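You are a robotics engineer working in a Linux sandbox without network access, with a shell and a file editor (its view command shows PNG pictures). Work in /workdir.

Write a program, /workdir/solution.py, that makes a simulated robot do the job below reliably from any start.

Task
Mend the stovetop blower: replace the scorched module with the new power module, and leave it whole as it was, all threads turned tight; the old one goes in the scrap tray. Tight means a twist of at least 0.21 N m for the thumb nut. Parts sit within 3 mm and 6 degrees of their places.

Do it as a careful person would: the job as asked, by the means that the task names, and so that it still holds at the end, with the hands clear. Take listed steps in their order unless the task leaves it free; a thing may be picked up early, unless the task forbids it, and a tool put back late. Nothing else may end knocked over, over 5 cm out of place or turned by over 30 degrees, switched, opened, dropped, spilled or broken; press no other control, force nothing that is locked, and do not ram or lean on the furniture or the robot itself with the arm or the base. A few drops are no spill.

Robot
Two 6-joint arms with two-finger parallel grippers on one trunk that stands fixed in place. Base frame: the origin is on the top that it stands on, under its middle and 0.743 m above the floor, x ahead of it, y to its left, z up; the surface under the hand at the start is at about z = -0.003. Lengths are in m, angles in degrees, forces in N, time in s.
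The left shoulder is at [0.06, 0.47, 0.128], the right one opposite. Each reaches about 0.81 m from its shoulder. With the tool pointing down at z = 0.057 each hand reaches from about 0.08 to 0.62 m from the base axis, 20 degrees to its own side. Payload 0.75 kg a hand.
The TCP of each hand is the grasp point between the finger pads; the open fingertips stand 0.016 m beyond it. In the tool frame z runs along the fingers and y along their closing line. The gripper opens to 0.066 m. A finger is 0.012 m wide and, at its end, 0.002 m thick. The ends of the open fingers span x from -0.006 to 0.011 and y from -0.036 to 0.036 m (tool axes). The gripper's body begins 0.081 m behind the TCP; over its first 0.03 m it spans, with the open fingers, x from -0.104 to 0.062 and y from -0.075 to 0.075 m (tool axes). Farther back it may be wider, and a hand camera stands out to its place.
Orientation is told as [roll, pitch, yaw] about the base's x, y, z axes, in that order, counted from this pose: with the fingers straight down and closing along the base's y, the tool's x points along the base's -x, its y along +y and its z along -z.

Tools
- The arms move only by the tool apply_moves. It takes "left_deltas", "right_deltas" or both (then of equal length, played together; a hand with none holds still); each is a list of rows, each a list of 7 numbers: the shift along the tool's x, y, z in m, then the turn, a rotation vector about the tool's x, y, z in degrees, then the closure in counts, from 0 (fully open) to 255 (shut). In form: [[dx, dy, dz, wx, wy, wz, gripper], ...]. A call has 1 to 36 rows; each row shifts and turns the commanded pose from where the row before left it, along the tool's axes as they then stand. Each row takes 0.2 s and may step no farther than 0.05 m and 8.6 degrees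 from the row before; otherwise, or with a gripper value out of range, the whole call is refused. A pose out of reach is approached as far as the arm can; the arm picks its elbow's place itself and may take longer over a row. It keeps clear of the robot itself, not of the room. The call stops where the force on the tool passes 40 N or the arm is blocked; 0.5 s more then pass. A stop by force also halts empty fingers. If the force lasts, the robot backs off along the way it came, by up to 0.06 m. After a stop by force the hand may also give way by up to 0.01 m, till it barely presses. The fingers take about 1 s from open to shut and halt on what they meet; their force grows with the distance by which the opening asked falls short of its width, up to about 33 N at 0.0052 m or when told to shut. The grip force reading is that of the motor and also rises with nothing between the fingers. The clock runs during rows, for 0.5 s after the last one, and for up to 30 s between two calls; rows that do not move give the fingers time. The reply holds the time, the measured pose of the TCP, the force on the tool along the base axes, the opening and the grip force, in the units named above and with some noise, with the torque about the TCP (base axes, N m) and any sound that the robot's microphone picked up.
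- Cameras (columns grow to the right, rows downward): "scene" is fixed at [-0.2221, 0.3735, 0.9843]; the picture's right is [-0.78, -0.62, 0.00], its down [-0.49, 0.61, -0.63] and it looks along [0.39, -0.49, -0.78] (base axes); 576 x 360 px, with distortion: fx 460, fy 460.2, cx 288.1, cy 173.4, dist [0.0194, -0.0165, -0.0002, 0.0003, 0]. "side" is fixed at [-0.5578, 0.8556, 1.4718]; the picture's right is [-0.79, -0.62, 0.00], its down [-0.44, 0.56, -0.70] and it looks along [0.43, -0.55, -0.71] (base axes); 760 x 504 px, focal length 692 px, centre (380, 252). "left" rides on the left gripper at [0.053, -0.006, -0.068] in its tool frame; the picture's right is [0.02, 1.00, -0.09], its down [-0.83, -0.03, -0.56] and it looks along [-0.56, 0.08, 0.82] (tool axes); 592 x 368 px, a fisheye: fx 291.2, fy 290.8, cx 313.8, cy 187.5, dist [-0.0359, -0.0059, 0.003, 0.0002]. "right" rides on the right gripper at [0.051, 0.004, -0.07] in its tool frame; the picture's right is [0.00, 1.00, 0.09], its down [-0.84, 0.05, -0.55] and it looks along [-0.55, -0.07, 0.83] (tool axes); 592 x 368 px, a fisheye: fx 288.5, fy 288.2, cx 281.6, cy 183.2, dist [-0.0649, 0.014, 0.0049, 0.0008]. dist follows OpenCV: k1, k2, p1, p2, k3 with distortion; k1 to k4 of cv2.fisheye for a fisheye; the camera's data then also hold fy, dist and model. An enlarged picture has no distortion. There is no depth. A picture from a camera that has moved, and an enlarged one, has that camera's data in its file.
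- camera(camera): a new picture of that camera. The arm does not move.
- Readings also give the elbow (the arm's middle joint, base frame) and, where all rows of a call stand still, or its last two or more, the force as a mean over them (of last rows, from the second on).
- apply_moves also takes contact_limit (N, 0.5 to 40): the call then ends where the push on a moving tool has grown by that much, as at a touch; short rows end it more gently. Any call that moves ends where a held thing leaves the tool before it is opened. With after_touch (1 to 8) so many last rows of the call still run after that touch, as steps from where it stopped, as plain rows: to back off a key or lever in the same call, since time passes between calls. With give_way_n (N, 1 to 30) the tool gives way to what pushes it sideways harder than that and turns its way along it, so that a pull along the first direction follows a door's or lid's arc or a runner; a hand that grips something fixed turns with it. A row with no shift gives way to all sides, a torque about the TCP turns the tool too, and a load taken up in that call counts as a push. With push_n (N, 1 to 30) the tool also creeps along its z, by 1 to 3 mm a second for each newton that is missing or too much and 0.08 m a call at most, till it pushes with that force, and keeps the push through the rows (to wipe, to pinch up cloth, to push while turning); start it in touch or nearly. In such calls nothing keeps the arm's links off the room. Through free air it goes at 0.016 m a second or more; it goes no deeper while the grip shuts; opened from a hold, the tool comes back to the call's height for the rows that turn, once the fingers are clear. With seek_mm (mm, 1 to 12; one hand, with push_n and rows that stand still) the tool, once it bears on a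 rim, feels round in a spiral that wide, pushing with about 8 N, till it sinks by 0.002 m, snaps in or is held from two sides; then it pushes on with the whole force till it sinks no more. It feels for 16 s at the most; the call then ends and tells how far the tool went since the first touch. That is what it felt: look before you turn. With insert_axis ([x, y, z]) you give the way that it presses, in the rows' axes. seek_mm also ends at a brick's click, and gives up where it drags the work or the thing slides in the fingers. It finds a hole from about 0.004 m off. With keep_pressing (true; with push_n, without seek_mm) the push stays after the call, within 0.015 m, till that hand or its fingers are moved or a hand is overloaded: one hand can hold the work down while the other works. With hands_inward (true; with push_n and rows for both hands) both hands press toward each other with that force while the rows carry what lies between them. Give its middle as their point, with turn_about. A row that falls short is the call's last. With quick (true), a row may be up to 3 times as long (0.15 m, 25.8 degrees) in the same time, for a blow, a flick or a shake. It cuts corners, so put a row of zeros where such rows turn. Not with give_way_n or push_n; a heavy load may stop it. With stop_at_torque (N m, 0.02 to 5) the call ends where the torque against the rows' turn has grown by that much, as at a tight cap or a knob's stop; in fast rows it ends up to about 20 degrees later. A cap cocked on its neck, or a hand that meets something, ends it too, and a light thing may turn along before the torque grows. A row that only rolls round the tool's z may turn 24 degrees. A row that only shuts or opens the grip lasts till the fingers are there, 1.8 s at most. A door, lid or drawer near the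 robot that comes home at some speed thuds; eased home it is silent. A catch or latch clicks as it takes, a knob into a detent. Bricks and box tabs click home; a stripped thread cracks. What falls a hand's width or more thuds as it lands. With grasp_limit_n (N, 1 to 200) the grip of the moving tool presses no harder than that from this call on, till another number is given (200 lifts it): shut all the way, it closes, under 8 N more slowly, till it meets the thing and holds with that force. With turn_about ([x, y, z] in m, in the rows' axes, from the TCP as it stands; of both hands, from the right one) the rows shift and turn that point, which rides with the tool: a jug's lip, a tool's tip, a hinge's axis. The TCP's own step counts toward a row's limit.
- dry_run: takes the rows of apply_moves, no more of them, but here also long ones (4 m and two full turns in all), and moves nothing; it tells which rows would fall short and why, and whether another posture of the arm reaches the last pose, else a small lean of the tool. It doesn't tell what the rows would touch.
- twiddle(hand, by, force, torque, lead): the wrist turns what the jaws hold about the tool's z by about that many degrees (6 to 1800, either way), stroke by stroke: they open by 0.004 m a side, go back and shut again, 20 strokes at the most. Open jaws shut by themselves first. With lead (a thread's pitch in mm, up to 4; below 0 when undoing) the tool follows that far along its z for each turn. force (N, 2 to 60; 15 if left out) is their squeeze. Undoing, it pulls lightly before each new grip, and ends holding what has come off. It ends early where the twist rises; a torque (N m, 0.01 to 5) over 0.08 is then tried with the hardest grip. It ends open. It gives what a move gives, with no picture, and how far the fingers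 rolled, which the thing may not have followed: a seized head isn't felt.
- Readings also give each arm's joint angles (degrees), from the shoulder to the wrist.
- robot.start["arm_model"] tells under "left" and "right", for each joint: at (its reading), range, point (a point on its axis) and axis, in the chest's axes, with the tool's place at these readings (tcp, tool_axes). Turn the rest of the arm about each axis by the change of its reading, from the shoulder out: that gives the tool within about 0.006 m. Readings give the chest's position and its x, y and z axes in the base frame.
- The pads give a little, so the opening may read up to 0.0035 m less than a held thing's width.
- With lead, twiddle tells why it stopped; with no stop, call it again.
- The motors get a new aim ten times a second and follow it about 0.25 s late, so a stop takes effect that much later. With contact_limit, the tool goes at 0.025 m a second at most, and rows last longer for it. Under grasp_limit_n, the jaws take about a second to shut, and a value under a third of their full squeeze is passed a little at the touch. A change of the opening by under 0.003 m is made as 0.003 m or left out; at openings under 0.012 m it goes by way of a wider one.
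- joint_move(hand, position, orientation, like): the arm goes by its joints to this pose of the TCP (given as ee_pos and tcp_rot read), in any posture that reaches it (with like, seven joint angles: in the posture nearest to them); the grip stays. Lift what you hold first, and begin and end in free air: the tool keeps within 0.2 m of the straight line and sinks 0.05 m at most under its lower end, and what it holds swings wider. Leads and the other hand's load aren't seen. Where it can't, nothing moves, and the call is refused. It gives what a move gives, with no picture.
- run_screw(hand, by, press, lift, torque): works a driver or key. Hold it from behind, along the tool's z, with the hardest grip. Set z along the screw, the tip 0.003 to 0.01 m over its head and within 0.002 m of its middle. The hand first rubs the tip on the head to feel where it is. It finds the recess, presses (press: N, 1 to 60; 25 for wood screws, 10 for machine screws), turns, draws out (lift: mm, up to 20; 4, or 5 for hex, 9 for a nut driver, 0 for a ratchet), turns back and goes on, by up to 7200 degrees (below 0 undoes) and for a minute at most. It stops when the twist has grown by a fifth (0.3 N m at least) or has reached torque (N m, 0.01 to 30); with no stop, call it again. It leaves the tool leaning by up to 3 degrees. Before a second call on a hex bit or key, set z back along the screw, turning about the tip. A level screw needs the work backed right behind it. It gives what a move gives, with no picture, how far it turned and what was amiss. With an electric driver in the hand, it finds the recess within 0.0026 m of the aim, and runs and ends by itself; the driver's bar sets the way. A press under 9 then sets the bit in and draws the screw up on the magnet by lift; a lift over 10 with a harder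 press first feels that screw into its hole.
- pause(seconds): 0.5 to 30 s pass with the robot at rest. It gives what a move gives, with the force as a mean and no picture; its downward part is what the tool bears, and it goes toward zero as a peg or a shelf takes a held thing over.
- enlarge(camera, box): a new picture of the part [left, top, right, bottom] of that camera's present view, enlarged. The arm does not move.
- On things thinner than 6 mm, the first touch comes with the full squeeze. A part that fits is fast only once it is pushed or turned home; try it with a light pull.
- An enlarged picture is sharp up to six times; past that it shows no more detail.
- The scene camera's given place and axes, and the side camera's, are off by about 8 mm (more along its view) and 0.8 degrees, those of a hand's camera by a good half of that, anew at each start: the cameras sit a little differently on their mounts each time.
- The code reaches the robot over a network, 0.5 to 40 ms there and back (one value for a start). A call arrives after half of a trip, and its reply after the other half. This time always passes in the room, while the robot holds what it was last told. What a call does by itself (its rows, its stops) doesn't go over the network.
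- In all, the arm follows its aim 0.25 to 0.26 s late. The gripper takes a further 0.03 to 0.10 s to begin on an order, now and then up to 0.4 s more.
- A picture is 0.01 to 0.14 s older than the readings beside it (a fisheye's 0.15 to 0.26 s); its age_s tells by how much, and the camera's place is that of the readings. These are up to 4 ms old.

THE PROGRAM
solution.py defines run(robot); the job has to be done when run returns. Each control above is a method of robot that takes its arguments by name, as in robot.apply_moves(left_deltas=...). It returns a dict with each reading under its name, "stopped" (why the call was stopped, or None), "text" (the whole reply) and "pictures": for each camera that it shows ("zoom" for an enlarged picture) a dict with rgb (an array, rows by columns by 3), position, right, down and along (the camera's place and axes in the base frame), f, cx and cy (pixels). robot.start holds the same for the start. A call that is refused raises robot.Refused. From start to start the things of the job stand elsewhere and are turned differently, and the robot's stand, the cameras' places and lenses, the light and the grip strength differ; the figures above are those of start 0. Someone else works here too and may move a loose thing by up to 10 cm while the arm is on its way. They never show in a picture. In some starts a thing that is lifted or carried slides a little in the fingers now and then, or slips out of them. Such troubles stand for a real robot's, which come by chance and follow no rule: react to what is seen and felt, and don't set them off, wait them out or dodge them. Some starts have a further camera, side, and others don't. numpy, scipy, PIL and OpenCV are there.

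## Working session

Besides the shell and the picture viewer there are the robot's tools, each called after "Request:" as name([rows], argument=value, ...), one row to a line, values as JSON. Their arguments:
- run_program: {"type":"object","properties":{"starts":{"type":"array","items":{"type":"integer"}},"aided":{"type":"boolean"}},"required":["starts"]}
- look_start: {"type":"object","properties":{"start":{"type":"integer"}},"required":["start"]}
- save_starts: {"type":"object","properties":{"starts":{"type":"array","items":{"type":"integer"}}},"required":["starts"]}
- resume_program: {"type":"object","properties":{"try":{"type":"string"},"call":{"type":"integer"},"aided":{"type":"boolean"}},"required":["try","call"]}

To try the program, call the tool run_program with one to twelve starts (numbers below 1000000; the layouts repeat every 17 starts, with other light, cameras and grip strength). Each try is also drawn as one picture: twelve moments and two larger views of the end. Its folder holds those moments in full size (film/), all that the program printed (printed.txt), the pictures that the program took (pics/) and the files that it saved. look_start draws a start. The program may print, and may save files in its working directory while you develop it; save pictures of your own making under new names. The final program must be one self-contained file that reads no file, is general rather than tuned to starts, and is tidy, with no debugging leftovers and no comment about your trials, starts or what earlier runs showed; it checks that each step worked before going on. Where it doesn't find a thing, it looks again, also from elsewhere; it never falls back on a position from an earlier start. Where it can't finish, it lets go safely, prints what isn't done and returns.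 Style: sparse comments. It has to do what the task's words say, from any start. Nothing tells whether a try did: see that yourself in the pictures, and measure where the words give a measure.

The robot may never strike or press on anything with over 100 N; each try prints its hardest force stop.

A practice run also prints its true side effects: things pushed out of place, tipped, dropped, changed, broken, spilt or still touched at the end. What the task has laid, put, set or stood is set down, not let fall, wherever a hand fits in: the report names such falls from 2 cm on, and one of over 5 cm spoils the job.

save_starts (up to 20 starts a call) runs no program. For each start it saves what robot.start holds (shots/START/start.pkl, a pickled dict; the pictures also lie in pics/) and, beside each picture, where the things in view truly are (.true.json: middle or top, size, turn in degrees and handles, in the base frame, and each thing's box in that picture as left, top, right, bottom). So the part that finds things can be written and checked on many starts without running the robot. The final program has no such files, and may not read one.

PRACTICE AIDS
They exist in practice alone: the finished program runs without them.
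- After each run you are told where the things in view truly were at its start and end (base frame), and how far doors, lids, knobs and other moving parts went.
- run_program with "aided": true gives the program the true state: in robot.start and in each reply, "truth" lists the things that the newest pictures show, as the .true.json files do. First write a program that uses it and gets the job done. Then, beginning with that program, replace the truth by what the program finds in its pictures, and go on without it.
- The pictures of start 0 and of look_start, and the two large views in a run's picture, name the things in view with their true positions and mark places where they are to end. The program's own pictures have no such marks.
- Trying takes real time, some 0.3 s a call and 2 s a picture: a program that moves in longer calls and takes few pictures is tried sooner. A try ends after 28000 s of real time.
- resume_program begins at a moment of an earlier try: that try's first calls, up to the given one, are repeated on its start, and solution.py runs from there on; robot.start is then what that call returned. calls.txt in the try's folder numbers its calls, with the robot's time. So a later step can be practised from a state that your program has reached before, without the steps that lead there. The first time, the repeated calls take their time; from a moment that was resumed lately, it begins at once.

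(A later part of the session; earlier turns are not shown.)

```bash
cd /workdir; du -sh runs/048*/pics | head -3; du -sh runs/048*/dbg | head -3; cat dev/parts/8_work.py
```

```text
91M	runs/048_start524/pics
136M	runs/048_start525/pics
133M	runs/048_start526/pics
63M	runs/048_start524/dbg
83M	runs/048_start525/dbg
101M	runs/048_start526/dbg
# ---------------------------------------------------------------- handling

# where the fingertips go (mm), the hand's turns, the widths to be felt (mm), the squeeze (N) and the weight (kg)
Grip = namedtuple("Grip", "point spins widths squeeze load")
GRIP = {"nut": Grip((0, 0, 3.2), range(0, 360, 30), (25,), 15, 0),
        "bracket": Grip((0, -4, 12), (270, 90), (28, 22), 200, 0.15),
        "sink": Grip((0, 0, 19), (0, 180), (50, 38), 200, 0.15),
        "copper": Grip((0, 0, 2), (0, 180), (40, 8), 200, 0.3),
        "module": Grip((0, 0, 5.5), (0, 90, 180, 270), (40,), 25, 0)}
# leans of the hand (degrees), each with the clearance that it has to gain (mm)
LEANS = {sign * lean: cost for lean, cost in ((0, 0), (8, 2.4), (16, 4.8), (25, 7.5), (35, 11), (45, 11.5)) for sign in (1, -1)}
PITCH, THREAD = MM, 6.5 * MM
# how far a part may be seen off its seat: sideways and in height (mm), and turned (degrees)
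LEEWAY = {"nut": (3, 10, 180), "bracket": (2.5, 4, 5), "sink": (2.5, 4, 5), "copper": (2.5, 4.5, 5), "module": (1.2, 3, 5)}
# depths (mm) at which a part is checked on its way down the studs
ENTRY = {"nut": (2.2,), "bracket": (2.2, 9), "sink": (2.2, 9, 16), "copper": (2.2, 9)}
SPIRAL = [(0, 0), (0, 0), (1, 0), (-1, 0), (0, 1), (0, -1), (1.3, 1.3), (-1.3, -1.3), (1.3, -1.3), (-1.3, 1.3)]


def width(bench, thing):
    return GRIP[thing.kind].widths[0] * bench.scale * MM


def opening(bench, thing):
    cramped = thing.kind == "nut" and (thing.carrier or on_blower(bench, thing.here()))
    return min(OPEN, width(bench, thing) + (0.009 if cramped else 0.018))


def back(thing):
    return shift(z=-0.036 if thing.kind == "nut" else -0.055)


def holds(arm, thing):
    widths = np.array(GRIP[thing.kind].widths) * arm.bench.scale * MM
    return abs(arm.gap - widths).min() < 4.5 * MM and arm.closure == 255


def grips(bench, thing, tumble):
    """Tool poses in the thing's frame, each with a cost for being awkward."""
    def grip(point, angle, spin, lean, depth):
        hand = turn(x=-angle) @ turn(z=spin) @ DOWN @ turn(y=lean) @ shift(z=depth * MM) @ inverse(PAD)
        return pose(np.array(point) * bench.scale * MM) @ hand

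    usual, options = GRIP[thing.kind], []
    for lean, spin in itertools.product(LEANS, () if tumble else usual.spins):
        blinded = (thing.kind, spin) == ("bracket", 90)
        options.append((LEANS[lean] + 7 * blinded, grip(usual.point, 0, spin, lean, -9 * blinded - 3 * (abs(lean) > 30))))
    if tumble or thing.kind == "bracket":
        angle, pivot, spins, _ = tumble or TUMBLES["bracket"][0]
        options += [(12 * (not tumble) + LEANS[lean] / 4, grip(pivot, angle, spin, lean, 3))
                    for lean in LEANS for spin in spins if spin % 180 or not lean]
    return [(cost * MM, T) for cost, T in options if PALM.at(T).clearance([thing.shape], AMPLE) > 2 * MM
            and fingers(opening(bench, thing)).at(T).clearance([thing.shape], AMPLE) > MM]


def seats(bench, thing):
    yaws = range(0, 360, SYMMETRY[thing.kind]) if thing.kind in ("nut", "module") else [0]
    return [bench.foot.here() @ thing.seat @ turn(z=yaw) for yaw in yaws]


def perches(bench, thing):
    """The copper plate waits on the heat sink, where it is easier to take up again."""
    sink = bench.named("heat sink")
    return [sink.here() @ shift(z=sink.shape.high[2]) @ turn(z=yaw) for yaw in (0, 180) if thing.kind == "copper"]


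def stud_top(bench):
    return bench.foot.here()[2, 3] + STUD_TOP * bench.scale * MM


def on_blower(bench, T):
    return length(T[:2, 3] - bench.foot.here()[:2, 3]) < 0.06 and T[2, 3] > bench.table + 0.05


def lift(bench, T):
    """How far a thing at T has to rise to be free."""
    return stud_top(bench) - T[2, 3] + 0.018 if on_blower(bench, T) else 0.04


def carriage(bench, thing, spots):
    """The cost of taking a part to these spots: for going far, over other things, or near the table's rear edge."""
    source, own_side = (apply(bench.foot.here(), thing.seat[:3, 3] * k)[:2] for k in (1, 3))
    cost = {"nut": 0.9, "bracket": 0.1}.get(thing.kind, 0.3) * length(spots - own_side)
    cost += (3 if thing.kind in ("nut", "bracket") else 0.7) * (0.17 - spots[:, 0]).clip(0)
    for other in bench.carried_by(None):
        if other not in (thing, bench.foot):
            passing = length(np.linspace(source, spots, 12) - other.body().centre[:2]).min(0)
            cost += 4 * (other.shape.radius + thing.shape.radius / 2 - passing).clip(0)
    return cost


def parking(arms, thing, tipped=False):
    """Free places on the table that these arms can reach, the handiest first, for a thing as it lies or tipped on."""
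    bench, cell, tumble = arms[0].bench, 0.004, tumble_of(thing, thing.here())
    angle = 0 if not tumble else tumble.release if tipped else tumble.angle
    free = np.ones((400, 400), "u1")
    free[:187] = 0
    kept = [other.body() for other in bench.things if other.kind in ("foot", "tray", "module") and other is not thing]
    kept += [other.shape.at(other.berth) for other in bench.things if other.berth is not None and other is not thing]
    for bodies, margin in ((bench.bodies([thing]), 1), (kept, 9)):
        for _, corners in Shape.union(bodies).solids:
            outline = cv2.convexHull((corners[:, 1::-1] / cell + 200).astype("i4"))
            cv2.polylines(cv2.fillConvexPoly(free, outline, 0), [outline], True, 0, margin)
    distance = cv2.distanceTransform(free, cv2.DIST_L2, 5) * cell
    spots = np.mgrid[0:0.47:0.02, -0.36:0.37:0.02].reshape(2, -1).T
    reach = np.array([length(spots - arm.shoulder[:2]) for arm in arms])
    effort = carriage(bench, thing, spots) + (abs(reach - 0.33).max(0) - 0.07).clip(0)
    effort += 1.5 * cv2.dilate(distance, np.ones((25, 25)))[tuple((spots / cell + 200).astype(int).T)]
    effort += 0 if thing.berth is None else 10 * length(spots - thing.berth[:2, 3])
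    rest, places = lying(bench, thing, angle), []
    for yaw in range(0, 360, 15 if thing.kind in ("sink", "copper") else 30):
        prints = spots[:, None] + apply(turn(z=yaw) @ rest, thing.shape.edges[::5, :3])[:, :2]
        space = distance[tuple((prints / cell + 200).astype(int).T)].min(0)
        cost = effort + np.maximum(8 * (0.03 - space), 2 * (space - 0.03))
        usable = (space > 0.014) & ((reach > 0.19) & (reach < 0.59)).all(0)
        places += [(cost[k], shift(*spots[k]) @ turn(z=yaw) @ rest) for k in np.flatnonzero(usable)]
    return [T for _, T in sorted(places, key=lambda place: place[0])[:1200]]


def room_at(arm, thing, T, grip, obstacles):
    tool = T @ grip
    too_flat = on_blower(arm.bench, T) and tool[2, 2] > -0.75
    if too_flat or not arm.reaches(tool @ back(thing), raised(tool, lift(arm.bench, T))):
        return -1
    room = arm.room(tool, opening(arm.bench, thing), obstacles)
    return room if room <= 0 else arm.room(tool @ back(thing), opening(arm.bench, thing), obstacles, room)


def best_place(arm, thing, grip, places):
    obstacles, best = arm.obstacles([thing]), (-1, None)
    for T in places:
        best = best_of([best, (room_at(arm, thing, T, grip, obstacles), T)])
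        if best[0] >= AMPLE - MM:
            break
    return best


def best_grip(arm, thing, places):
    """The merit and the grip that leaves the hand most room, both here and at one of the places."""
    def merit(room, cost):
        return room - cost - AMPLE * (room < 4.5 * MM) if room > MM else -1

    obstacles, best = arm.obstacles([thing]), (-1, None)
    for cost, grip in grips(arm.bench, thing, tumble_of(thing, thing.here())):
        room = room_at(arm, thing, thing.here(), grip, obstacles) if AMPLE - cost > best[0] else -1
        if merit(room, cost) > best[0]:
            best = best_of([best, (merit(min(room, best_place(arm, thing, grip, places)[0]), cost), grip)])
    note("grip", thing.name, best[0] * 1e3)
    return best


def allot(arm, parts):
    """Reserves a place on the table for each part, going back on a choice that leaves no room for the rest."""
    if not parts:
        return True
    part, done = parts[0], False
    places = parking([arm], part)
    for _ in range(8):
        merit, grip = best_grip(arm, part, places)
        if merit < 5 * MM:
            break
        berth = best_place(arm, part, grip, places)[1]
        part.place(berth)
        done = allot(arm, parts[1:])
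        part.carrier, part.local, part.berth = arm.bench.foot, part.seat, berth if done else None
        if done:
            break
        places = [T for T in places if length((T - berth)[:2, 3]) > 0.035]
    return done


def approach(arm, thing, choose):
    """Brings the open hand over a thing, following it if it has been moved; gives the grip and the view."""
    bench = arm.bench
    arm.spread(opening(bench, thing))
    for _ in range(4):
        grip, expected = choose(), thing.here()
        if grip is None:
            thing.lost = thing.carrier is None
            raise Trouble(f"the hand can't get at the {thing.name}")
        arm.travel(expected @ grip @ back(thing))
        view = look(arm, thing)
        if not view:
            search(bench, thing.carrier or thing)
        elif length(offset(expected, thing.here()) * [1, 1, 1, MM, MM, MM]) < 0.008:
            return grip, view
    raise Trouble(f"the {thing.name} doesn't stay in place")


def feel_top(arm, thing, tips):
    """Touches a part from above with the fingers half shut; gives how much higher it is than it was seen."""
    top = apply(thing.here(), [0, 0, thing.shape.high[2]])[2]
    arm.jaws(width(arm.bench, thing) / 2)
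    arm.align(PAD, raised(tips, top - tips[2, 3]), 5 * MM, 2 * MM)
    arm.touch_down(5 * MM)
    error = fingers(arm.gap).at(arm.here()).low[2] - top
    note("felt", thing.name, error * 1e3, (arm.bench.foot.here()[2, 3] + error - arm.bench.table) * 1e3)
    arm.move(raised(arm.here(), 0.015), 0.004, free=False)
    arm.jaws(opening(arm.bench, thing))
    return np.clip(error, -4 * MM, 4 * MM)


def close_on(arm, thing, tips, slack):
    """Shuts the fingertips there, or higher up if they go deeper than slack or catch what lies below."""
    def high_enough():
        return (arm.here() @ PAD - tips)[2, 3] > -slack

    higher = 0
    for _ in range(7):
        arm.align(PAD, raised(tips, higher), 0, MM)
        higher += 0.3 * slack
        if high_enough():
            arm.jaws(0, GRIP[thing.kind].squeeze)
            note("closed", thing.name, (arm.gap - width(arm.bench, thing)) * 1e3, offset(tips, arm.here() @ PAD) * [1e3, 1e3, 1e3, 1, 1, 1])
            if arm.gap > width(arm.bench, thing) + 4.5 * MM:
                higher += MM
            elif high_enough():
                return
            arm.jaws(opening(arm.bench, thing))


def pick(arm, thing, places):
    grip, _ = approach(arm, thing, lambda: best_grip(arm, thing, places)[1])
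    origin = thing.here()
    tips, slack = origin @ grip @ PAD, 2.5 * MM
    if thing.kind == "copper" and thing.carrier:
        # the module beneath is just as wide, so the fingertips have to stay above it
        corner = tips[2, 3] - fingers(arm.gap).at(origin @ grip).low[2]
        tips, slack = raised(tips, feel_top(arm, thing, tips) + corner + 0.4 * MM), 1.4 * MM
    close_on(arm, thing, tips, slack)
    grip = inverse(origin) @ arm.here()
    take_up(arm, thing)
    if (thing.local @ grip @ PAD - PAD)[2, 3] > 4.5 * MM and not on_blower(arm.bench, origin):
        set_down(arm, thing, [origin])
        raise Trouble(f"the {thing.name} has slid in the fingers")


def take_up(arm, thing):
    if not holds(arm, thing):
        thing.lost = True
        raise Trouble(f"the fingers missed the {thing.name}")
    thing.place(thing.here(), arm)
    arm.load = GRIP[thing.kind].load
    arm.move(raised(arm.here(), lift(arm.bench, thing.here())), 0.004, free=False)
    check_load(arm, thing)


def check_load(arm, thing):
    """Makes sure that the thing is still held, and measures how it sits in the fingers."""
    if not holds(arm, thing):
        raise Trouble(f"the {thing.name} has slipped out")
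    if not look(arm, thing, 0.012) and not look(arm, thing, 0.03, 0.8):
        raise Trouble(f"the {thing.name} has shifted in the fingers")


def let_go(arm, thing):
    arm.jaws(opening(arm.bench, thing))
    arm.load = 0
    arm.move(arm.here() @ back(thing), 0.008)


def lower(arm, thing, T):
    arm.move(raised(T, 4 * MM) @ inverse(thing.local), 0.004, free=False)
    arm.touch_down((thing.here() - T)[2, 3])


def bring(arm, thing, places):
    """Holds a thing over one of the places, which it gives."""
    room, T = best_place(arm, thing, inverse(thing.local), places)
    if room <= 0:
        raise Trouble(f"there is no room to put the {thing.name} down")
    arm.travel(raised(T, lift(arm.bench, T)) @ inverse(thing.local))
    check_load(arm, thing)
    return T


def set_down(arm, thing, places):
    bench = arm.bench
    if thing.carrier is not arm:
        pick(arm, thing, places)
    place = bring(arm, thing, places)
    lower(arm, thing, place)
    thing.place(thing.here())
    thing.berth, thing.lost, thing.fallen = None, True, False
    let_go(arm, thing)
    topples = all(place[2, :3] @ lying(bench, thing, angle)[2, :3] < 0.99 for angle in ways_of_lying(thing))
    if topples or not look(arm, thing):
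        search(bench, thing)
    thing.lost = False


def can_carry(arm, thing, places, least=4 * MM):
    bench = arm.bench
    if not places or arm is not bench.main and any(on_blower(bench, T) and arm.span(T) > REACH
                                                   for T in (thing.here(), places[0])):
        return False
    if thing.carrier in bench.arms:
        return thing.carrier is arm and best_place(arm, thing, inverse(thing.local), places)[0] > 0
    return best_grip(arm, thing, places)[0] > least


def stopovers(taker, thing, tumble, places, goals, least):
    """Some of the places from which the taker can carry the thing on to a goal, once it has settled there."""
    def handy(T):
        settled = shift(*T[:2, 3]) @ turn(z=heading(T[:2, 0])) @ rest
        return any(room_at(taker, thing, settled, grip, obstacles) > max(8 * MM, least + cost) for cost, grip in onward)

    obstacles, rest = taker.obstacles([thing]), lying(taker.bench, thing, tumble.angle if tumble else 0)
    fitting = ((cost, grip) for cost, grip in grips(taker.bench, thing, tumble)
               if best_place(taker, thing, grip, goals)[0] > max(6 * MM, least + cost))
    onward = list(itertools.islice(fitting, 2))
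    return list(itertools.islice(filter(handy, places), 150))


def relay(bench, thing, taker, goals, least):
    """Moves a thing to where the taker can carry it on to a goal; tells whether a hand could do so."""
    for giver in (taker.partner, taker):
        stops = stopovers(taker, thing, tumble_of(thing, thing.here()), parking([giver, taker], thing), goals, least)
        if can_carry(giver, thing, stops, least):
            set_down(giver, thing, stops)
            return True
    return False


def way_out(bench, thing):
    """The shift along the table that leaves a hand most room to grip a thing, or None."""
    body, others, results = thing.body(), bench.bodies([thing]), []
    least = min(body.clearance(others, AMPLE), 3 * MM) - 1.5 * MM
    plain = [grip for cost, grip in grips(bench, thing, tumble_of(thing, thing.here())) if cost < 5 * MM]
    for yaw in range(0, 360, 15):
        for far in (0.012, 0.025, 0.04, 0.06, 0.08, 0.1, 0.12):
            step = apply(turn(z=yaw), [far, 0, 0])
            if body.at(pose(step)).clearance(others, AMPLE) < least or step[0] < min(0, -0.04 - body.low[0]):
                break
            T = pose(step) @ thing.here()
            room = max((room_at(bench.arm_for(T), thing, T, grip, others) for grip in plain), default=0)
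            results += [(room - 0.1 * far, step)] * int(room > 6 * MM)
            if room > AMPLE - MM:
                break
    return best_of(results)[1]


def shove(bench, thing, step):
    """Slides a thing with the shut fingers: from behind if they fit there, else pressed on its top."""
    def room(arm, tips):
        tool = tips @ inverse(PAD)
        return min(arm.room(T, 0, others) for T in (tool, tool @ back(thing), pose(step) @ tool))

    body, others = thing.body(), bench.bodies([thing])
    trail = body.centre - np.arange(0, 0.1, 0.002)[:, None] * unit(step)
    rear = next(point for point in trail if body.distance(point[None], 0.03) > 7 * MM + 0.4 * np.ptp(body.corners[:, 2]))
    front = body.centre + unit(step) * width(bench, thing) / 4
    for spot, press in ((shift(*rear[:2], bench.table), 0), (shift(*front[:2], body.high[2]), PRESS)):
        options = [(arm, spot @ turn(z=spin) @ DOWN @ turn(y=lean), LEANS[lean] * MM / 2)
                   for arm in bench.arms for spin in range(0, 360, 30) for lean in (0, 16, -16, 25, -25)]
        _, (arm, tips) = best_of([(room(arm, T) - cost - 0.01 * arm.span(T), (arm, T)) for arm, T, cost in options])
        note("shove", thing.name, room(arm, tips) * 1e3, step * 1e3, arm.side, press)
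        if room(arm, tips) > 5 * MM:
            break
    else:
        return
    arm.jaws(0, GRIP["nut"].squeeze)
    arm.travel(tips @ inverse(PAD) @ back(thing))
    thing.lost = True
    arm.align(PAD, tips, 5 * MM, 2 * MM)
    arm.touch_down(6 * MM)
    start = raised(arm.here(), 1.5 * MM - arm.give(press))
    arm.follow(arm.line(start, pose(step + unit(step) * 6 * MM) @ start, 0.004), free=False)
    thing.place(pose(step) @ thing.here())
    arm.move(arm.here() @ back(thing), 0.008, free=False)
    keep_track(bench, thing)
    thing.lost = False


def make_room(bench, thing, least):
    """If no hand can get at a thing, moves the nearest loose part aside, or else slides the thing out."""
    def distance(other, T=None):
        centre = apply(other.here() if T is None else T, other.shape.centre)
        return length((centre - spot)[:2]) - other.shape.radius

    def uncovered(other):
        above = [part.body() for part in loose if part.body().centre[2] > other.body().centre[2]]
        return other.body().clearance(above, AMPLE) > 3 * MM

    spot = thing.body().centre
    if any(can_carry(arm, thing, [thing.here()]) for arm in bench.arms):
        return
    loose = [other for other in bench.carried_by(None) if other.kind in ENTRY and other is not thing]
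    near = [other for other in loose if distance(other) < 0.09 and uncovered(other)]
    for other, arm in itertools.product(sorted(near, key=distance), (bench.main, bench.main.partner)):
        stops = [T for T in parking([arm], other) if distance(other, T) > 0.11]
        if can_carry(arm, other, stops, least):
            return set_down(arm, other, stops)
    if thing.carrier is None and thing.kind != "bracket" and spot[2] < bench.table + 0.035:
        step = way_out(bench, thing)
        if step is not None:
            shove(bench, thing, step)


def porter(bench, thing, places):
    """The arm that takes a thing to one of the places; if neither can, the thing or a neighbour is moved first."""
    taker = bench.arm_for(places[0])
    for least in (4 * MM, 4 * MM, 4 * MM, 0, -10 * MM, -1):
        for arm in sorted(bench.arms, key=lambda arm: max(arm.span(thing.here()), arm.span(places[0]))):
            if can_carry(arm, thing, places, least):
                return arm
        if not relay(bench, thing, taker, places, least):
            make_room(bench, thing, least)
    return thing.carrier if thing.carrier in bench.arms else taker


def set_right(bench, thing, goals):
    """Tips a part that has tumbled back onto its proper face, if possible where it is handy for its goals."""
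    for _ in range(4):
        if not tumble_of(thing, thing.here()):
            return
        arm = bench.arm_for(thing.here())
        places = parking([arm], thing, tipped=True)
        stops = stopovers(bench.arm_for(goals[0]), thing, None, places, goals, 4 * MM)
        places = stops if can_carry(arm, thing, stops) else places[:240]
        set_down(porter(bench, thing, places), thing, places)
        keep_track(bench, thing)
    raise Trouble(f"the {thing.name} lies on the wrong face")


def sight_blower(arm, thing):
    """Measures the blower past the held part, for which the long parts have to step aside."""
    foot, start = arm.bench.foot, arm.here()
    if thing.kind in ("copper", "sink"):
        sides = [pose(y * foot.here()[:3, 1]) @ start for y in (-0.06, 0.06)]
        arm.travel(max(sides, key=lambda T: arm.room(T, arm.gap, arm.obstacles()) - 0.01 * arm.span(T)))
    if not look(arm, foot):
        search(arm.bench, foot)
        raise Trouble("the blower has moved")
    if thing.kind in ("copper", "sink"):
        bring(arm, thing, seats(arm.bench, thing))


def thread_on(arm, thing, goal):
    """Feels for the studs with the part's holes; once one hole has gone on, it swings the other about it."""
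    def depths():
        return stud_top(bench) - apply(thing.here(), holes)[:, 2]

    def sinks(depth):
        arm.dip(depth + 2.8 * MM - depths().mean(), free=False)
        check_load(arm, thing)
        note("entry", 0, 0, depths() * 1e3, offset(goal, thing.here()) * [1e3, 1e3, 1e3, 1, 1, 1])
        return depths().min() > depth

    bench = arm.bench
    holes = np.array([[-1, 0, 0], [1, 0, 0]]) * STUD_X * bench.scale * MM * (thing.kind != "nut")
    mouths = [shift(1.2 * MM * x, 1.2 * MM * y, stud_top(bench) - goal[2, 3]) @ goal for x, y in SPIRAL]
    swings = [0, 1, -1, 2, -2]
    while mouths:
        mouth = mouths.pop(0)
        arm.align(thing.local, mouth, 3 * MM, 0.5 * MM, 0.004)
        if all(sinks(depth * MM) for depth in ENTRY[thing.kind]):
            return
        if np.ptp(depths()) > 5 * MM:
            hole = pose(holes[depths().argmax()])
            mouths[:0], swings = [mouth @ hole @ turn(z=swing) @ inverse(hole) for swing in swings], []
        arm.move(raised(arm.here(), depths().max() + 0.012), 0.004, free=False)
        check_load(arm, thing)
    raise Trouble(f"the {thing.name} doesn't go onto the studs")


def mount(arm, thing):
    bench = arm.bench
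    if thing.carrier is not arm:
        pick(arm, thing, seats(bench, thing))
    goal = inverse(bench.foot.here()) @ bring(arm, thing, seats(bench, thing))
    sight_blower(arm, thing)
    goal = bench.foot.here() @ goal
    if thing.kind == "module":
        arm.move(raised(goal, 0.016) @ inverse(thing.local), 0.006)
        check_load(arm, thing)
        arm.align(thing.local, raised(goal, 2 * MM), 3 * MM, 0.35 * MM, 0.004)
    else:
        thread_on(arm, thing, goal)
    if thing.kind in ("module", "nut"):
        arm.touch_down((thing.here() - goal)[2, 3] - THREAD * (thing.kind == "nut"))
    else:
        lower(arm, thing, goal)
    note("mounted", thing.name, offset(goal, thing.here()) * [1e3, 1e3, 1e3, 1, 1, 1])
    rise = thing.here()[2, 3] - goal[2, 3]
    if rise > 0.015:
        raise Trouble(f"the {thing.name} sticks on its way down")
    thing.carrier, thing.local = bench.foot, raised(thing.seat, rise * (thing.kind == "nut"))
    let_go(arm, thing)
    if not seated(arm, thing):
        raise Trouble(f"the {thing.name} isn't home in its seat")


def seated(arm, thing):
    """Looks whether a part on the blower is home; if not, it counts as a loose thing."""
    bench, view = arm.bench, look(arm, thing)
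    if not view:
        thing.lost = True
        keep_track(bench, bench.foot)
        raise Trouble("the blower has moved")
    miss, (aside, high, turned) = misfit(bench, view, thing), LEEWAY[thing.kind]
    if length(miss[:2]) < aside * MM and abs(miss[2]) < high * MM and length(miss[3:]) < turned:
        thing.local = raised(thing.seat, miss[2] * (thing.kind == "nut"))
    else:
        thing.place(bench.foot.here() @ nudge(thing.seat, miss))
    return thing.carrier is bench.foot
```

```bash
cd /workdir; cat dev/parts/z_job.py; cat runs/048_start527/printed.txt | tail -30
```

```text
# ---------------------------------------------------------------- mishaps

def retrieve(bench, thing):
    """Finds a lost thing, which may have fallen back onto the part that it was over."""
    foot, last = bench.foot, thing.here()
    places = [raised(foot.here() @ thing.seat, THREAD * (thing.kind == "nut")), *perches(bench, thing)[:1]]
    places = [T for T in places if length((T - last)[:2, 3]) < 0.06]
    if last[2, 3] < (stud_top(bench) if on_blower(bench, last) else bench.table + 0.01):
        places.append(last)
    for T in places:
        thing.refind(T)
        if confirm(bench, thing, T):
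            break
    else:
        thing.refind(shift(*last[:2, 3]) @ turn(z=heading(last[:2, 0])) @ lying(bench, thing))
        search(bench, thing)
    thing.lost = False
    if on_blower(bench, thing.here()):
        thing.place(thing.here(), foot)
        seated(bench.lookout(thing.here()), thing)


def let_down(arm, thing):
    """Puts a held thing down by feel, on a free place if the arm gets there."""
    room, T = best_place(arm, thing, inverse(thing.local), parking([arm], thing))
    with contextlib.suppress(NoWay):
        if room > 0:
            arm.travel(raised(T, 0.06) @ inverse(thing.local))
    floor = raised(arm.here(), arm.bench.table - thing.body().low[2])
    with contextlib.suppress(Trouble):
        arm.play(arm.rows(arm.line(arm.here(), floor, 0.004)[1:]), contact_limit=10)
    thing.place(thing.here())
    thing.lost = True
    let_go(arm, thing)


def free_hands(bench):
    """Gets the hands into free air after a mishap, and notes what they have lost."""
    for arm in bench.arms:
        for thing in bench.carried_by(arm):
            if not holds(arm, thing):
                thing.place(thing.here())
                thing.lost, thing.fallen, arm.load = True, True, 0
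        held = bench.carried_by(arm)
        if arm.closure == 255 and not held:
            arm.jaws(min(arm.gap + 0.007, OPEN))
        if bench.foot and arm.here()[2, 3] < 0.2:
            arm.move(raised(arm.here(), max(0.01, lift(bench, (held or [arm])[0].here()))), 0.006, free=False)
        for thing in held:
            if not look(arm, thing, 0.03):
                let_down(arm, thing)


def unload(bench, arm):
    for thing in bench.carried_by(arm):
        set_down(arm, thing, parking([arm], thing))


def stand_back(bench, arm):
    for thing in bench.carried_by(arm):
        let_down(arm, thing)
    arm.go_home()


# ---------------------------------------------------------------- the job

def take_off(bench, thing):
    if thing.kind == "nut" and thing.carrier is bench.foot:
        undo(bench, thing)
    arm = thing.carrier if thing.carrier in bench.arms else bench.arm_for(thing.here())
    if thing.carrier or on_blower(bench, thing.here()):
        pile = perches(bench, thing)
        set_down(arm, thing, pile if can_carry(arm, thing, pile) else parking([arm], thing))
    elif thing.body().clearance([bench.tray.body(), bench.named("power module").body()], AMPLE) < 3 * MM:
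        places = parking([arm], thing)
        set_down(porter(bench, thing, places), thing, places)


def scrap(bench, thing):
    tray = bench.tray
    for _ in range(3):
        if thing.carrier not in bench.arms:
            keep_track(bench, tray)
        places = [raised(tray.here(), 4 * MM) @ turn(z=yaw) for yaw in range(0, 360, 90)]
        if not thing.carrier and (abs(apply(inverse(tray.here()), thing.body().centre)) < [0.043, 0.029, 0.026]).all():
            if not thing.fallen or not any(can_carry(arm, thing, places) for arm in bench.arms):
                return
        set_right(bench, thing, places)
        set_down(porter(bench, thing, places), thing, places)
    raise Trouble(f"the {thing.name} isn't in the tray")


def put_on(bench, thing):
    if thing.carrier is not bench.foot:
        set_right(bench, thing, seats(bench, thing))
        mount(porter(bench, thing, seats(bench, thing)), thing)
    if thing.kind == "nut" and not run_down(bench, thing):
        undo(bench, thing)
        raise Trouble(f"the {thing.name} doesn't take to its thread")


class Job:
    def __init__(self, robot):
        self.bench = Bench(robot)
        self.mishaps = (Trouble, robot.Refused, ValueError, cv2.error)
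        self.steps = [("find the blower, the power module and the scrap tray", self.survey, None)]

    def survey(self, bench, _):
        """Finds all things, calibrates the arms on the blower, and lays out the steps."""
        for arm in bench.arms:
            arm.go_home()
            arm.jump(arm.joints(arm.home))
        bench.things, bench.fixtures = [], [POLE, *BASES]
        views = scan(bench)
        T = find_blower(bench, views)
        bench.foot = bench.add("blower", "foot")
        bench.foot.place(T)
        bench.add("bracket", "bracket", carrier=bench.foot)
        bench.fixtures.append(easel(20).at(spot_leaflet(views, bench.table, bench.bodies())))
        bench.main = bench.arm_for(shift(y=-0.02) @ T)
        T, bench.scale = tune(bench.main, False)
        note("tuned", T[:3, 3] * 1e3, heading(T[:2, 0]), bench.scale * 100)
        bench.things, bench.table = [], T[2, 3]
        bench.foot = foot = bench.add("blower", "foot")
        foot.place(T)
        old, *stack = [bench.add(name, kind, carrier=foot, colour=colour) for name, kind, colour in (
            ("scorched module", "module", "brass"), ("copper plate", "copper", "warm"),
            ("heat sink", "sink", None), ("motor bracket", "bracket", None))]
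        new = bench.add("power module", "module", colour="white")
        bench.tray = bench.add("scrap tray", "tray", colour="red")
        with contextlib.suppress(Trouble):
            tune(bench.main.partner, True)
        del bench.fixtures[-1]
        bench.fixtures.append(fit_leaflet(views, bench.table, bench.bodies()))
        for thing in (new, bench.tray):
            search(bench, thing, views)
        allot(bench.main, stack[:0:-1])
        nuts = [bench.add(name, "nut", carrier=foot, colour="brass", x=x)
                for name, x in (("first nut", -STUD_X), ("second nut", STUD_X))]
        self.steps += [(f"take the {part.name} off", take_off, part) for part in nuts + stack[::-1]]
        self.steps += [(f"scrap the {old.name}", scrap, old)]
        self.steps += [(f"put the {part.name} on", put_on, part) for part in [new] + stack + nuts[::-1]]
        self.steps += [("tighten the nuts", tighten, nuts)]
        self.steps += [(f"clear the {arm.side} hand", stand_back, arm) for arm in bench.arms]

    def perform(self, action, subject):
        """Tries a step till it works, looking for things from another side each time."""
        bumps = 0
        for outlook in (0, 15, -60, 60, -120, 120, -15):
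            self.bench.outlook = outlook
            try:
                if outlook:
                    free_hands(self.bench)
                for thing in self.bench.things:
                    if thing.lost:
                        retrieve(self.bench, thing)
                action(self.bench, subject)
                return True
            except self.mishaps as mishap:
                print(f"Mishap: {mishap}")
                note("AGAIN", mishap)
                bumps += isinstance(mishap, Bump)
            if bumps > 2:
                break
        return False

    def give_up(self):
        for action, arm in itertools.product((unload, stand_back), self.bench.arms):
            with contextlib.suppress(*self.mishaps):
                free_hands(self.bench)
            self.bench.things = [thing for thing in self.bench.things if not thing.lost]
            self.perform(action, arm)

    def work(self):
        while self.steps and self.perform(*self.steps[0][1:]):
            del self.steps[0]
        if self.steps:
            self.give_up()
            print("Not done: " + "; ".join(label for label, _, _ in self.steps) + ".")
        else:
            print("The blower is mended, and the scorched module is in the scrap tray.")


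def run(robot):
    Job(robot).work()

inject 284 copper plate [281. 122. 157.]
Mishap: injected
Mishap: the heat sink doesn't go onto the studs
Mishap: there is no clear way for the arm
Mishap: there is no clear way for the arm
Mishap: there is no clear way for the arm
Mishap: there is no clear way for the arm
Mishap: there is no clear way for the arm
Mishap: there is no clear way for the arm
Mishap: there is no clear way for the arm
Not done: put the second nut on; put the first nut on; tighten the nuts; clear the left hand; clear the right hand.
809 calls 1438 s
```

```bash
cd /workdir; cat dev/parts/4_arm.py; tail -40 runs/048_start527/log.txt | cut -c1-200; ls runs/048_start527/dbg | tail -20; cat dev/off.py; cat build.sh
```

```text
# ---------------------------------------------------------------- arms

DOWN = turn(y=180)
OPEN = 0.066
SHOULDER_STIFFNESS, PRESS = 220, 9
SIGHT = np.array([-0.25, 0, 0.97])
UPPER_ARM, FOREARM, WRIST = np.array([0.05955, 0, 0.3]), 0.3, 0.1997
JOINT_LOW = np.array([-170, -95, 26, -120, 22, -170])
JOINT_HIGH = np.array([170, 66, 168, 120, 122, 170])
# base shift and tilt, joint offsets, camera shift and turn
ERROR_SPREAD = np.r_[[0.012] * 3, 0.3, 0.3, 2.5, 1, 1, 3, 2, 3, [0.006] * 3, [0.5] * 3]


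def within_limits(path, slack=0):
    return all(((q > JOINT_LOW - slack) & (q < JOINT_HIGH + slack)).all() for q in path)


class Kinematics:
    """One arm's geometry in degrees, with the errors that the pictures reveal."""

    def __init__(self, side):
        self.side, self.sign = side, 1 if side == "left" else -1
        self.shoulder = np.array([0.06, 0.47 * self.sign, 0.1281])
        self.errors = np.zeros(len(ERROR_SPREAD))
        self.doubt = 8 * MM

    def elbow(self, q):
        return pose(self.shoulder) @ turn(z=q[0]) @ turn(y=q[1]) @ pose(UPPER_ARM) @ turn(y=q[2])

    def forward(self, q):
        return self.elbow(q) @ shift(z=FOREARM) @ turn(z=q[3]) @ turn(y=q[4]) @ turn(z=q[5]) @ shift(z=WRIST)

    def backward(self, T):
        wrist = T[:3, 3] - T[:3, 2] * WRIST - self.shoulder
        upper, crook = length(UPPER_ARM), np.arctan2(UPPER_ARM[0], UPPER_ARM[2])
        bend = np.arccos(np.clip((wrist @ wrist - upper ** 2 - FOREARM ** 2) / (2 * upper * FOREARM), -1, 1))
        lift = np.arctan2(length(wrist[:2]), wrist[2]) - np.arctan2(FOREARM * np.sin(bend), upper + FOREARM * np.cos(bend))
        rest = (turn(z=heading(wrist)) @ turn(y=(lift + bend) / DEG)).T @ T
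        return np.array([heading(wrist), (lift - crook) / DEG, (bend + crook) / DEG, heading(rest[:2, 2]),
                         np.arccos(np.clip(rest[2, 2], -1, 1)) / DEG, heading([-rest[2, 0], rest[2, 1]])])

    def footing(self, errors):
        return pose(self.shoulder + errors[:3]) @ turn(*errors[3:5]) @ pose(-self.shoulder)

    def tool(self, q, errors=None):
        errors = self.errors if errors is None else errors
        return self.footing(errors) @ self.forward(q + errors[5:11])

    def joints(self, T):
        return self.backward(inverse(self.footing(self.errors)) @ T) - self.errors[5:11]

    def span(self, T):
        return length(T[:2, 3] - self.shoulder[:2])

    def reaches(self, *poses):
        return within_limits(map(self.joints, poses))


class Arm(Kinematics):
    """Drives one arm joint by joint, allowing for how far each joint trails its command."""

    def __init__(self, robot, side):
        super().__init__(side)
        self.robot, self.closure, self.squeeze = robot, 0, 200
        self.white, self.load = None, 0
        self.lag = np.array([[-0.1, -0.4, -0.4, -0.15, -0.3, -0.1], [0.1, 0.6, -0.05, 0.1, 0.3, 0.15]])
        self.read(robot.start)
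        self.command, self.aim = self.forward(self.q), self.q
        self.lens = robot.start["pictures"][side]
        self.mount = inverse(self.command) @ camera_pose(self.lens)

    def read(self, reply):
        rotation = Rotation.from_euler("xyz", reply[self.side + "_tcp_rot"], degrees=True).as_matrix()
        self.q = self.backward(pose(reply[self.side + "_ee_pos"], rotation) @ DOWN)
        self.gap = reply[self.side + "_finger_gap"]
        self.twist = reply[self.side + "_moment"][2]

    def here(self):
        return self.tool(self.q)

    def jump(self, q):
        """A move by the joints, which also sets the commanded pose outright."""
        T = self.forward(q)
        position = T[:3, 3].round(4)
        angles = Rotation.from_matrix((T @ DOWN)[:3, :3]).as_euler("xyz", degrees=True).round(1)
        like = np.insert(q * [-self.sign, 1, 1, -self.sign, 1, -self.sign], 2, 0)
        self.read(self.robot.joint_move(hand=self.side, position=position.tolist(), orientation=angles.tolist(),
                                        like=like.tolist()))
        self.command = pose(position, Rotation.from_euler("xyz", angles, degrees=True).as_matrix()) @ DOWN
        self.aim = self.backward(self.command)

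    def row(self):
        step = offset(np.eye(4), inverse(self.command) @ self.forward(self.aim))
        step = np.r_[step[:3].round(4), step[3:].round(1)]
        self.command = self.command @ nudge(np.eye(4), step)
        return [*step.tolist(), self.closure]

    def lags(self, q):
        """How far each joint trails a rising and a falling command; weight adds to it."""
        upper, fore, hand = np.sin(np.cumsum(q[[1, 2, 4]] + [11, -11, 0]) * DEG) * [0.306, FOREARM, WRIST]
        elbow = fore + 0.35 * hand + self.load * (fore + hand)
        return self.lag + np.outer([1.4, 3], [0, elbow + (1.6 + self.load) * upper, elbow, 0, 0, 0])

    def rows(self, path, start=None):
        last, rows = self.q if start is None else start, []
        for q in path:
            moving = abs(q - last) > 0.1
            self.aim = np.where(moving, q - np.where(q > last, *self.lags(q)), self.aim)
            last = np.where(moving, q, last)
            rows.append(self.row())
        return rows

    def rest(self, count=2):
        return [[0] * 6 + [self.closure]] * count

    def jaw_rows(self, gap, count=1):
        self.closure = int(np.clip(round(255 * (1 - gap / OPEN)), 0, 255))
        return self.rest(count)

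    def play(self, rows, **limits):
        for first in range(0, len(rows), 36):
            batch = rows[first:first + 36]
            quick = any(length(row[:3]) > 0.049 or length(row[3:6]) > 8.5 for row in batch)
            reply = self.robot.apply_moves(**{self.side + "_deltas": batch}, grasp_limit_n=self.squeeze, quick=quick,
                                           **limits)
            self.read(reply)
            if reply["stopped"] or "out of reach" in reply["text"]:
                self.jump(self.q)
                reason = reply["stopped"] or "a pose was out of reach"
                raise Bump(reason) if "force" in reason or "blocked" in reason else Trouble(reason)

    def jaws(self, gap, squeeze=None):
        self.squeeze = squeeze or self.squeeze
        self.play(self.jaw_rows(gap, 3))

    def follow(self, path, free=True):
        """Goes through these joint angles; in free air it learns the joints' lag from where they end."""
        drift = path[-1] - [self.q, *path][max(0, len(path) - 5)]
        self.play(self.rows(path) + self.rest())
        note("  moved", (self.q - path[-1]) * 10, (self.here() - self.tool(path[-1]))[:3, 3] * 1e3, drift, (self.q - self.aim) * 10)
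        if free:
            news = np.clip(self.q - self.aim - self.lags(self.q), -0.6, 0.6) * [drift > 0.3, drift < -0.3]
            self.lag += 0.7 * news - 0.4 * news.clip(-0.2, 0.2)

    def line(self, start, goal, pace):
        step = offset(start, goal)
        count = int(max(2, np.ceil(length(step[:3]) / pace), np.ceil(length(step[3:]) / 5)))
        return [self.joints(nudge(start, step * k / count)) for k in range(count + 1)]

    def move(self, goal, pace=0.012, free=True):
        self.follow(self.line(self.here(), goal, pace)[1:], free)

    def dipped(self, carried, goal):
        """Joint angles that bring a frame in the hand to goal by the shoulder and the wrist alone."""
        def miss(angles):
            return offset(self.tool(angles) @ carried, goal)[[0, 1, 2, 5]]

        q, used = self.q.copy(), [1, 3, 4, 5]
        for _ in range(4):
            slopes = np.array([miss(q) - miss(q + step) for step in 0.01 * np.eye(6)[used]]).T * 100
            q[used] += np.linalg.solve(slopes, miss(q))
        return q

    def trim(self, carried, goal, tolerance):
        """Small steps stick, so each wrist joint that is off draws back and runs up again."""
        for allowed in tolerance + np.array([0, 0, 0, 0.1, 0.2, 0.3, 0.5, 0.7, 1]) * MM:
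            q = self.dipped(carried, goal)
            miss = abs(q - self.q) * DEG * [0, 0, 0, 0.22, 0.22, 0.05]
            if length(miss) < allowed:
                break
            wrong = miss > 0.55 * allowed
            self.follow([np.where(wrong, q - back, self.q) for back in (0.8, 0.8, 0.8, 0.4, 0, 0)])

    def give(self, force):
        """How far the command has to lie below what the hand touches for it to press that hard."""
        return force * self.span(self.here()) ** 2 / SHOULDER_STIFFNESS

    def nod(self, depth):
        return np.array([0, depth / self.span(self.here()) / DEG, 0, 0, 0, 0])

    def align(self, carried, goal, height, tolerance, pace=0.008):
        """Brings a frame in the hand down to that height over goal, the last stretch by the shoulder alone."""
        self.move(self.tool(self.joints(goal @ inverse(carried)) - self.nod(height + 0.011)), pace)
        for above in (height + 5 * MM, height, height):
            if above > 0:
                self.trim(carried, goal, tolerance)
            depth = (self.here() @ carried - goal)[2, 3] - above
            if depth > 1.2 * MM:
                self.dip(depth)

    def dip(self, depth, free=True):
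        self.follow([self.q + self.nod(depth * k / 3) for k in (1, 2, 3)], free)

    def touch_down(self, depth):
        """Goes down by about that depth, till something bears the load, then takes the pressure off."""
        floor, step = self.here()[2, 3] - depth, 5
        grain = MM * min(1, self.span(self.here()) / 0.4)
        for _ in range(10):
            start = self.here()[2, 3]
            self.dip(step * grain, free=False)
            gone, left = start - self.here()[2, 3], self.here()[2, 3] - floor
            note("touch", gone * 1e3, left * 1e3)
            if left < -3 * MM or gone < 2 * grain and (left < 1.5 * MM or step > 5):
                break
            step = 9 if gone < 2 * grain else 5
        self.relax()

    def relax(self):
        self.aim = self.q - self.lags(self.q).mean(0)
        self.play([self.row()] + self.rest(1))

    def glance(self):
        picture = self.robot.camera(camera=self.side)["pictures"][self.side]
        if self.white is None:
            colours = np.asarray(picture["rgb"], "f4")[30:150].reshape(-1, 3) + 1
            bright = colours[colours.mean(1) >= np.median(colours.mean(1))]
            self.white = np.median(bright / bright.mean(1, keepdims=True), axis=0)
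        return View(self, picture)

    def zoom(self, centre, radius):
        local = apply(inverse(self.here() @ nudge(self.mount, self.errors[11:])), centre)
        half = np.clip(np.arctan2(max(radius, 0.06), length(local)) * self.lens["f"], 40, 150)
        size = np.array(self.lens["rgb"].shape[1::-1])
        middle = np.clip(pixels(self.lens, local), half, size - [half, half + 60])
        box = np.r_[middle - half, middle + half].astype(int).tolist()
        return View(self, self.robot.enlarge(camera=self.side, box=box)["pictures"]["zoom"])

    def viewpoint(self, target, height, spin=0, outward=0, sideways=0):
        """A tool pose at about that height from which target is seen clear of the fingers, or None."""
        for more in range(0, 60, 6):
            T = turn(z=heading(target - self.shoulder)) @ turn(sideways, -outward - more) @ turn(z=spin) @ DOWN
            sight = T[:3, :3] @ SIGHT
            T[:3, 3] = target + sight * (height + 0.065 - target[2]) / sight[2] - T[:3, :3] @ self.mount[:3, 3]
            if sight[2] < -0.5 and self.reaches(T):
                return T
        return None


792 entry 0 0 [3.3 3.9] [0.9 0.3 17.4 0.2 0.3 -0.2]
793   moved [0.2 0.8 -0.3 -0.4 -0.1 0.4] [0.1 -0.2 -0.4] [0.0 1.1 0.0 0.0 0.0 0.0] [-0.1 2.2 3.4 0.3 -1.5 -2.1]
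794 look motor bracket 0.60 [-0.4 -0.2 -0.3 0.1 0.0 0.0]
794 entry 0 0 [11.6 13.1] [0.7 -0.5 8.6 1.5 0.6 -0.2]
795   moved [-0.2 2.0 -1.6 0.6 0.5 -0.4] [0.2 -0.6 -0.6] [-0.3 -1.2 2.5 0.3 -2.9 -0.5] [1.9 27.2 -2.9 0.1 4.8 3.8]
796   moved [-1.6 -5.5 5.3 0.8 -4.5 -3.0] [-1.1 0.9 1.3] [0.0 0.7 0.0 0.0 0.0 0.0] [0.3 -4.2 2.3 0.9 0.3 0.8]
796 touch 3.71 -0.28
797   moved [0.1 -6.6 0.5 -0.3 -1.7 0.0] [-0.1 0.0 4.6] [0.0 0.7 0.0 0.0 0.0 0.0] [0.4 -5.3 2.8 0.6 -1.4 0.8]
797 touch 0.40 -0.68
798 mounted motor bracket [-0.8 -0.5 -0.8 0.2 -0.1 0.2]
800   moved [0.2 -1.2 4.0 0.2 -3.8 -1.2] [0.2 0.3 -1.2] [0.1 -0.5 -6.8 0.0 7.3 -0.0] [-1.8 21.3 12.6 1.2 -5.9 -1.3]
801 look blower 0.55 [0.2 -0.4 0.4 -0.1 -0.0 -0.1]
801 misfit motor bracket 0.62 [-0.7 -0.5 -0.6 -0.5 0.5 0.2]
801 ===== put_on second nut 1657 1378
801 grip second nut 10.22
802 grip second nut 10.22
802 AGAIN there is no clear way for the arm
802 grip second nut 10.22
803 grip second nut 10.22
803 AGAIN there is no clear way for the arm
803 grip second nut 10.22
804 grip second nut 10.22
804 AGAIN there is no clear way for the arm
804 grip second nut 10.22
805 grip second nut 10.22
805 AGAIN there is no clear way for the arm
805 grip second nut 10.22
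806 grip second nut 10.22
806 AGAIN there is no clear way for the arm
806 grip second nut 10.22
807 grip second nut 10.22
807 AGAIN there is no clear way for the arm
807 grip second nut 10.22
808 grip second nut 10.22
808 AGAIN there is no clear way for the arm
808 ===== unload  1694 1434
808 ===== unload  1694 1434
808 ===== stand_back  1694 1434
809   moved [0.6 -0.7 -1.4 1.4 2.6 -0.6] [-0.8 1.0 0.9] [11.1 -5.9 1.6 0.2 4.7 -6.9] [-2.2 12.6 -3.1 1.2 -1.4 3.6]
809 ===== stand_back  1703 1438
0738_look.jpg
0740_look.jpg
0742_look.jpg
0754_look.jpg
0756_look.jpg
0758_look.jpg
0765_look.jpg
0765_misfit.jpg
0765_step.pkl
0768_look.jpg
0775_look.jpg
0777_look.jpg
0778_look.jpg
0792_look.jpg
0794_look.jpg
0801_look.jpg
0801_misfit.jpg
0801_step.pkl
0808_step.pkl
0809_step.pkl
import glob,pickle,sys,time
from PIL import Image
for f in sorted(glob.glob('/workdir/dev/parts/*.py')): exec(compile(open(f).read(),f,'exec'))
np.set_printoptions(suppress=True,linewidth=200)
def load(run):
    d=sorted(glob.glob('/workdir/runs/'+run))[-1];P=pickle.load(open(d+'/pics.pkl','rb'));A={k:Kinematics(k) for k in('left','right')};V=[];T={}
    for k,a in A.items():
        s=[p['rgb'][:150].reshape(-1,3) for p in P if p['cam']==k and p['tag']=='survey']
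        a.white=np.ones(3,'f4')
        if s: s=np.vstack(s).astype('f4');s=s[s.mean(1)>np.median(s.mean(1))];a.white=np.median(s/s.mean(1)[:,None],0)
    for p in P:
        for t in p['truth'] or []: T[t['name']]=t
        if p['cam'] in A:
            a=A[p['cam']];a.q=np.degrees(p['q']);a.gap=p['gap'];v=View(a,p);v.tag=p['tag'];v.truth={t['name']:t for t in p['truth'] or []};V.append(v)
    return A,V,T
def tpose(t,z=None): return shift(*t['centre'][:2],t['foot_top_z'][0] if z is None else z)@turn(z=t['yaw'])
def paint(v,items,k=1.0,flip=False):
    im=cv2.resize((255*(v.image/255).clip(0,1)**0.75).astype('u1'),None,fx=k,fy=k,interpolation=cv2.INTER_CUBIC if k>1 else cv2.INTER_AREA)
    for P,col in items:
        for u in (pixels(v.lens,apply(inverse(v.camera()),P))+.5)*k-.5:
            if abs(u).max()<1e4: cv2.circle(im,tuple((u*16).round().astype(int).tolist()),12,col,-1,cv2.LINE_AA,4)
    return im[::-1,::-1] if flip else im
def tile(ims,cols,out='/workdir/pics/m.png'):
    h=max(i.shape[0] for i in ims);w=max(i.shape[1] for i in ims);rows=(len(ims)+cols-1)//cols
    m=np.zeros((h*rows,w*min(cols,len(ims)),3),'uint8')
    for k,i in enumerate(ims): m[h*(k//cols):h*(k//cols)+i.shape[0],w*(k%cols):w*(k%cols)+i.shape[1]]=i if i.ndim==3 else i[...,None]
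    Image.fromarray(m).save(out)
RUNS=[d.split('/')[-1] for d in sorted(glob.glob('/workdir/runs/023_*'))]
def note(*a): pass
def note(*a,**k): pass
class U(pickle.Unpickler):
    def persistent_load(s,k): return globals().get(k,k) if isinstance(k,str) else cmodel(*k)
def _img(v):
    image=np.asarray(v.lens["rgb"],"f4")/v.arm.white;v.image=cv2.GaussianBlur(image*np.float32(130/max(np.percentile(image,80),15)),(0,0),0.8);return v
def dbg(run,pat):
    "yields (name, job, extra) with views restored"
    for d in sorted(glob.glob('/workdir/runs/'+run)):
      for f in sorted(glob.glob(d+'/dbg/'+pat+'*.pkl')):
        J,x=U(open(f,'rb')).load()
        for v in (x or ()):
            for w in (v if isinstance(v,list) else [v]):
                if isinstance(w,View): _img(w)
        yield d.split('start')[-1]+':'+f.split('/')[-1][:-4],J,x
import functools
cmodel=functools.lru_cache(None)(lambda *k:model(*k))
#!/bin/bash
# ./build.sh  -> practice build with harness ; ./build.sh final -> clean
cd /workdir; python3 - "$1" <<'P'
import glob,sys,re
s='\n\n\n'.join(open(f).read().strip('\n') for f in sorted(glob.glob('dev/parts/*.py')))+'\n'
if sys.argv[1]=='final': s=re.sub(r'(?m)^\s*note\(.*\n','',s)
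else: s+=open('dev/debug.py').read()+(open('dev/'+sys.argv[1]+'.py').read() if sys.argv[1] else '')
compile(s,'solution.py','exec');open('solution.py','w').write(s);print(len(s.split('\n')),'lines')
P
```

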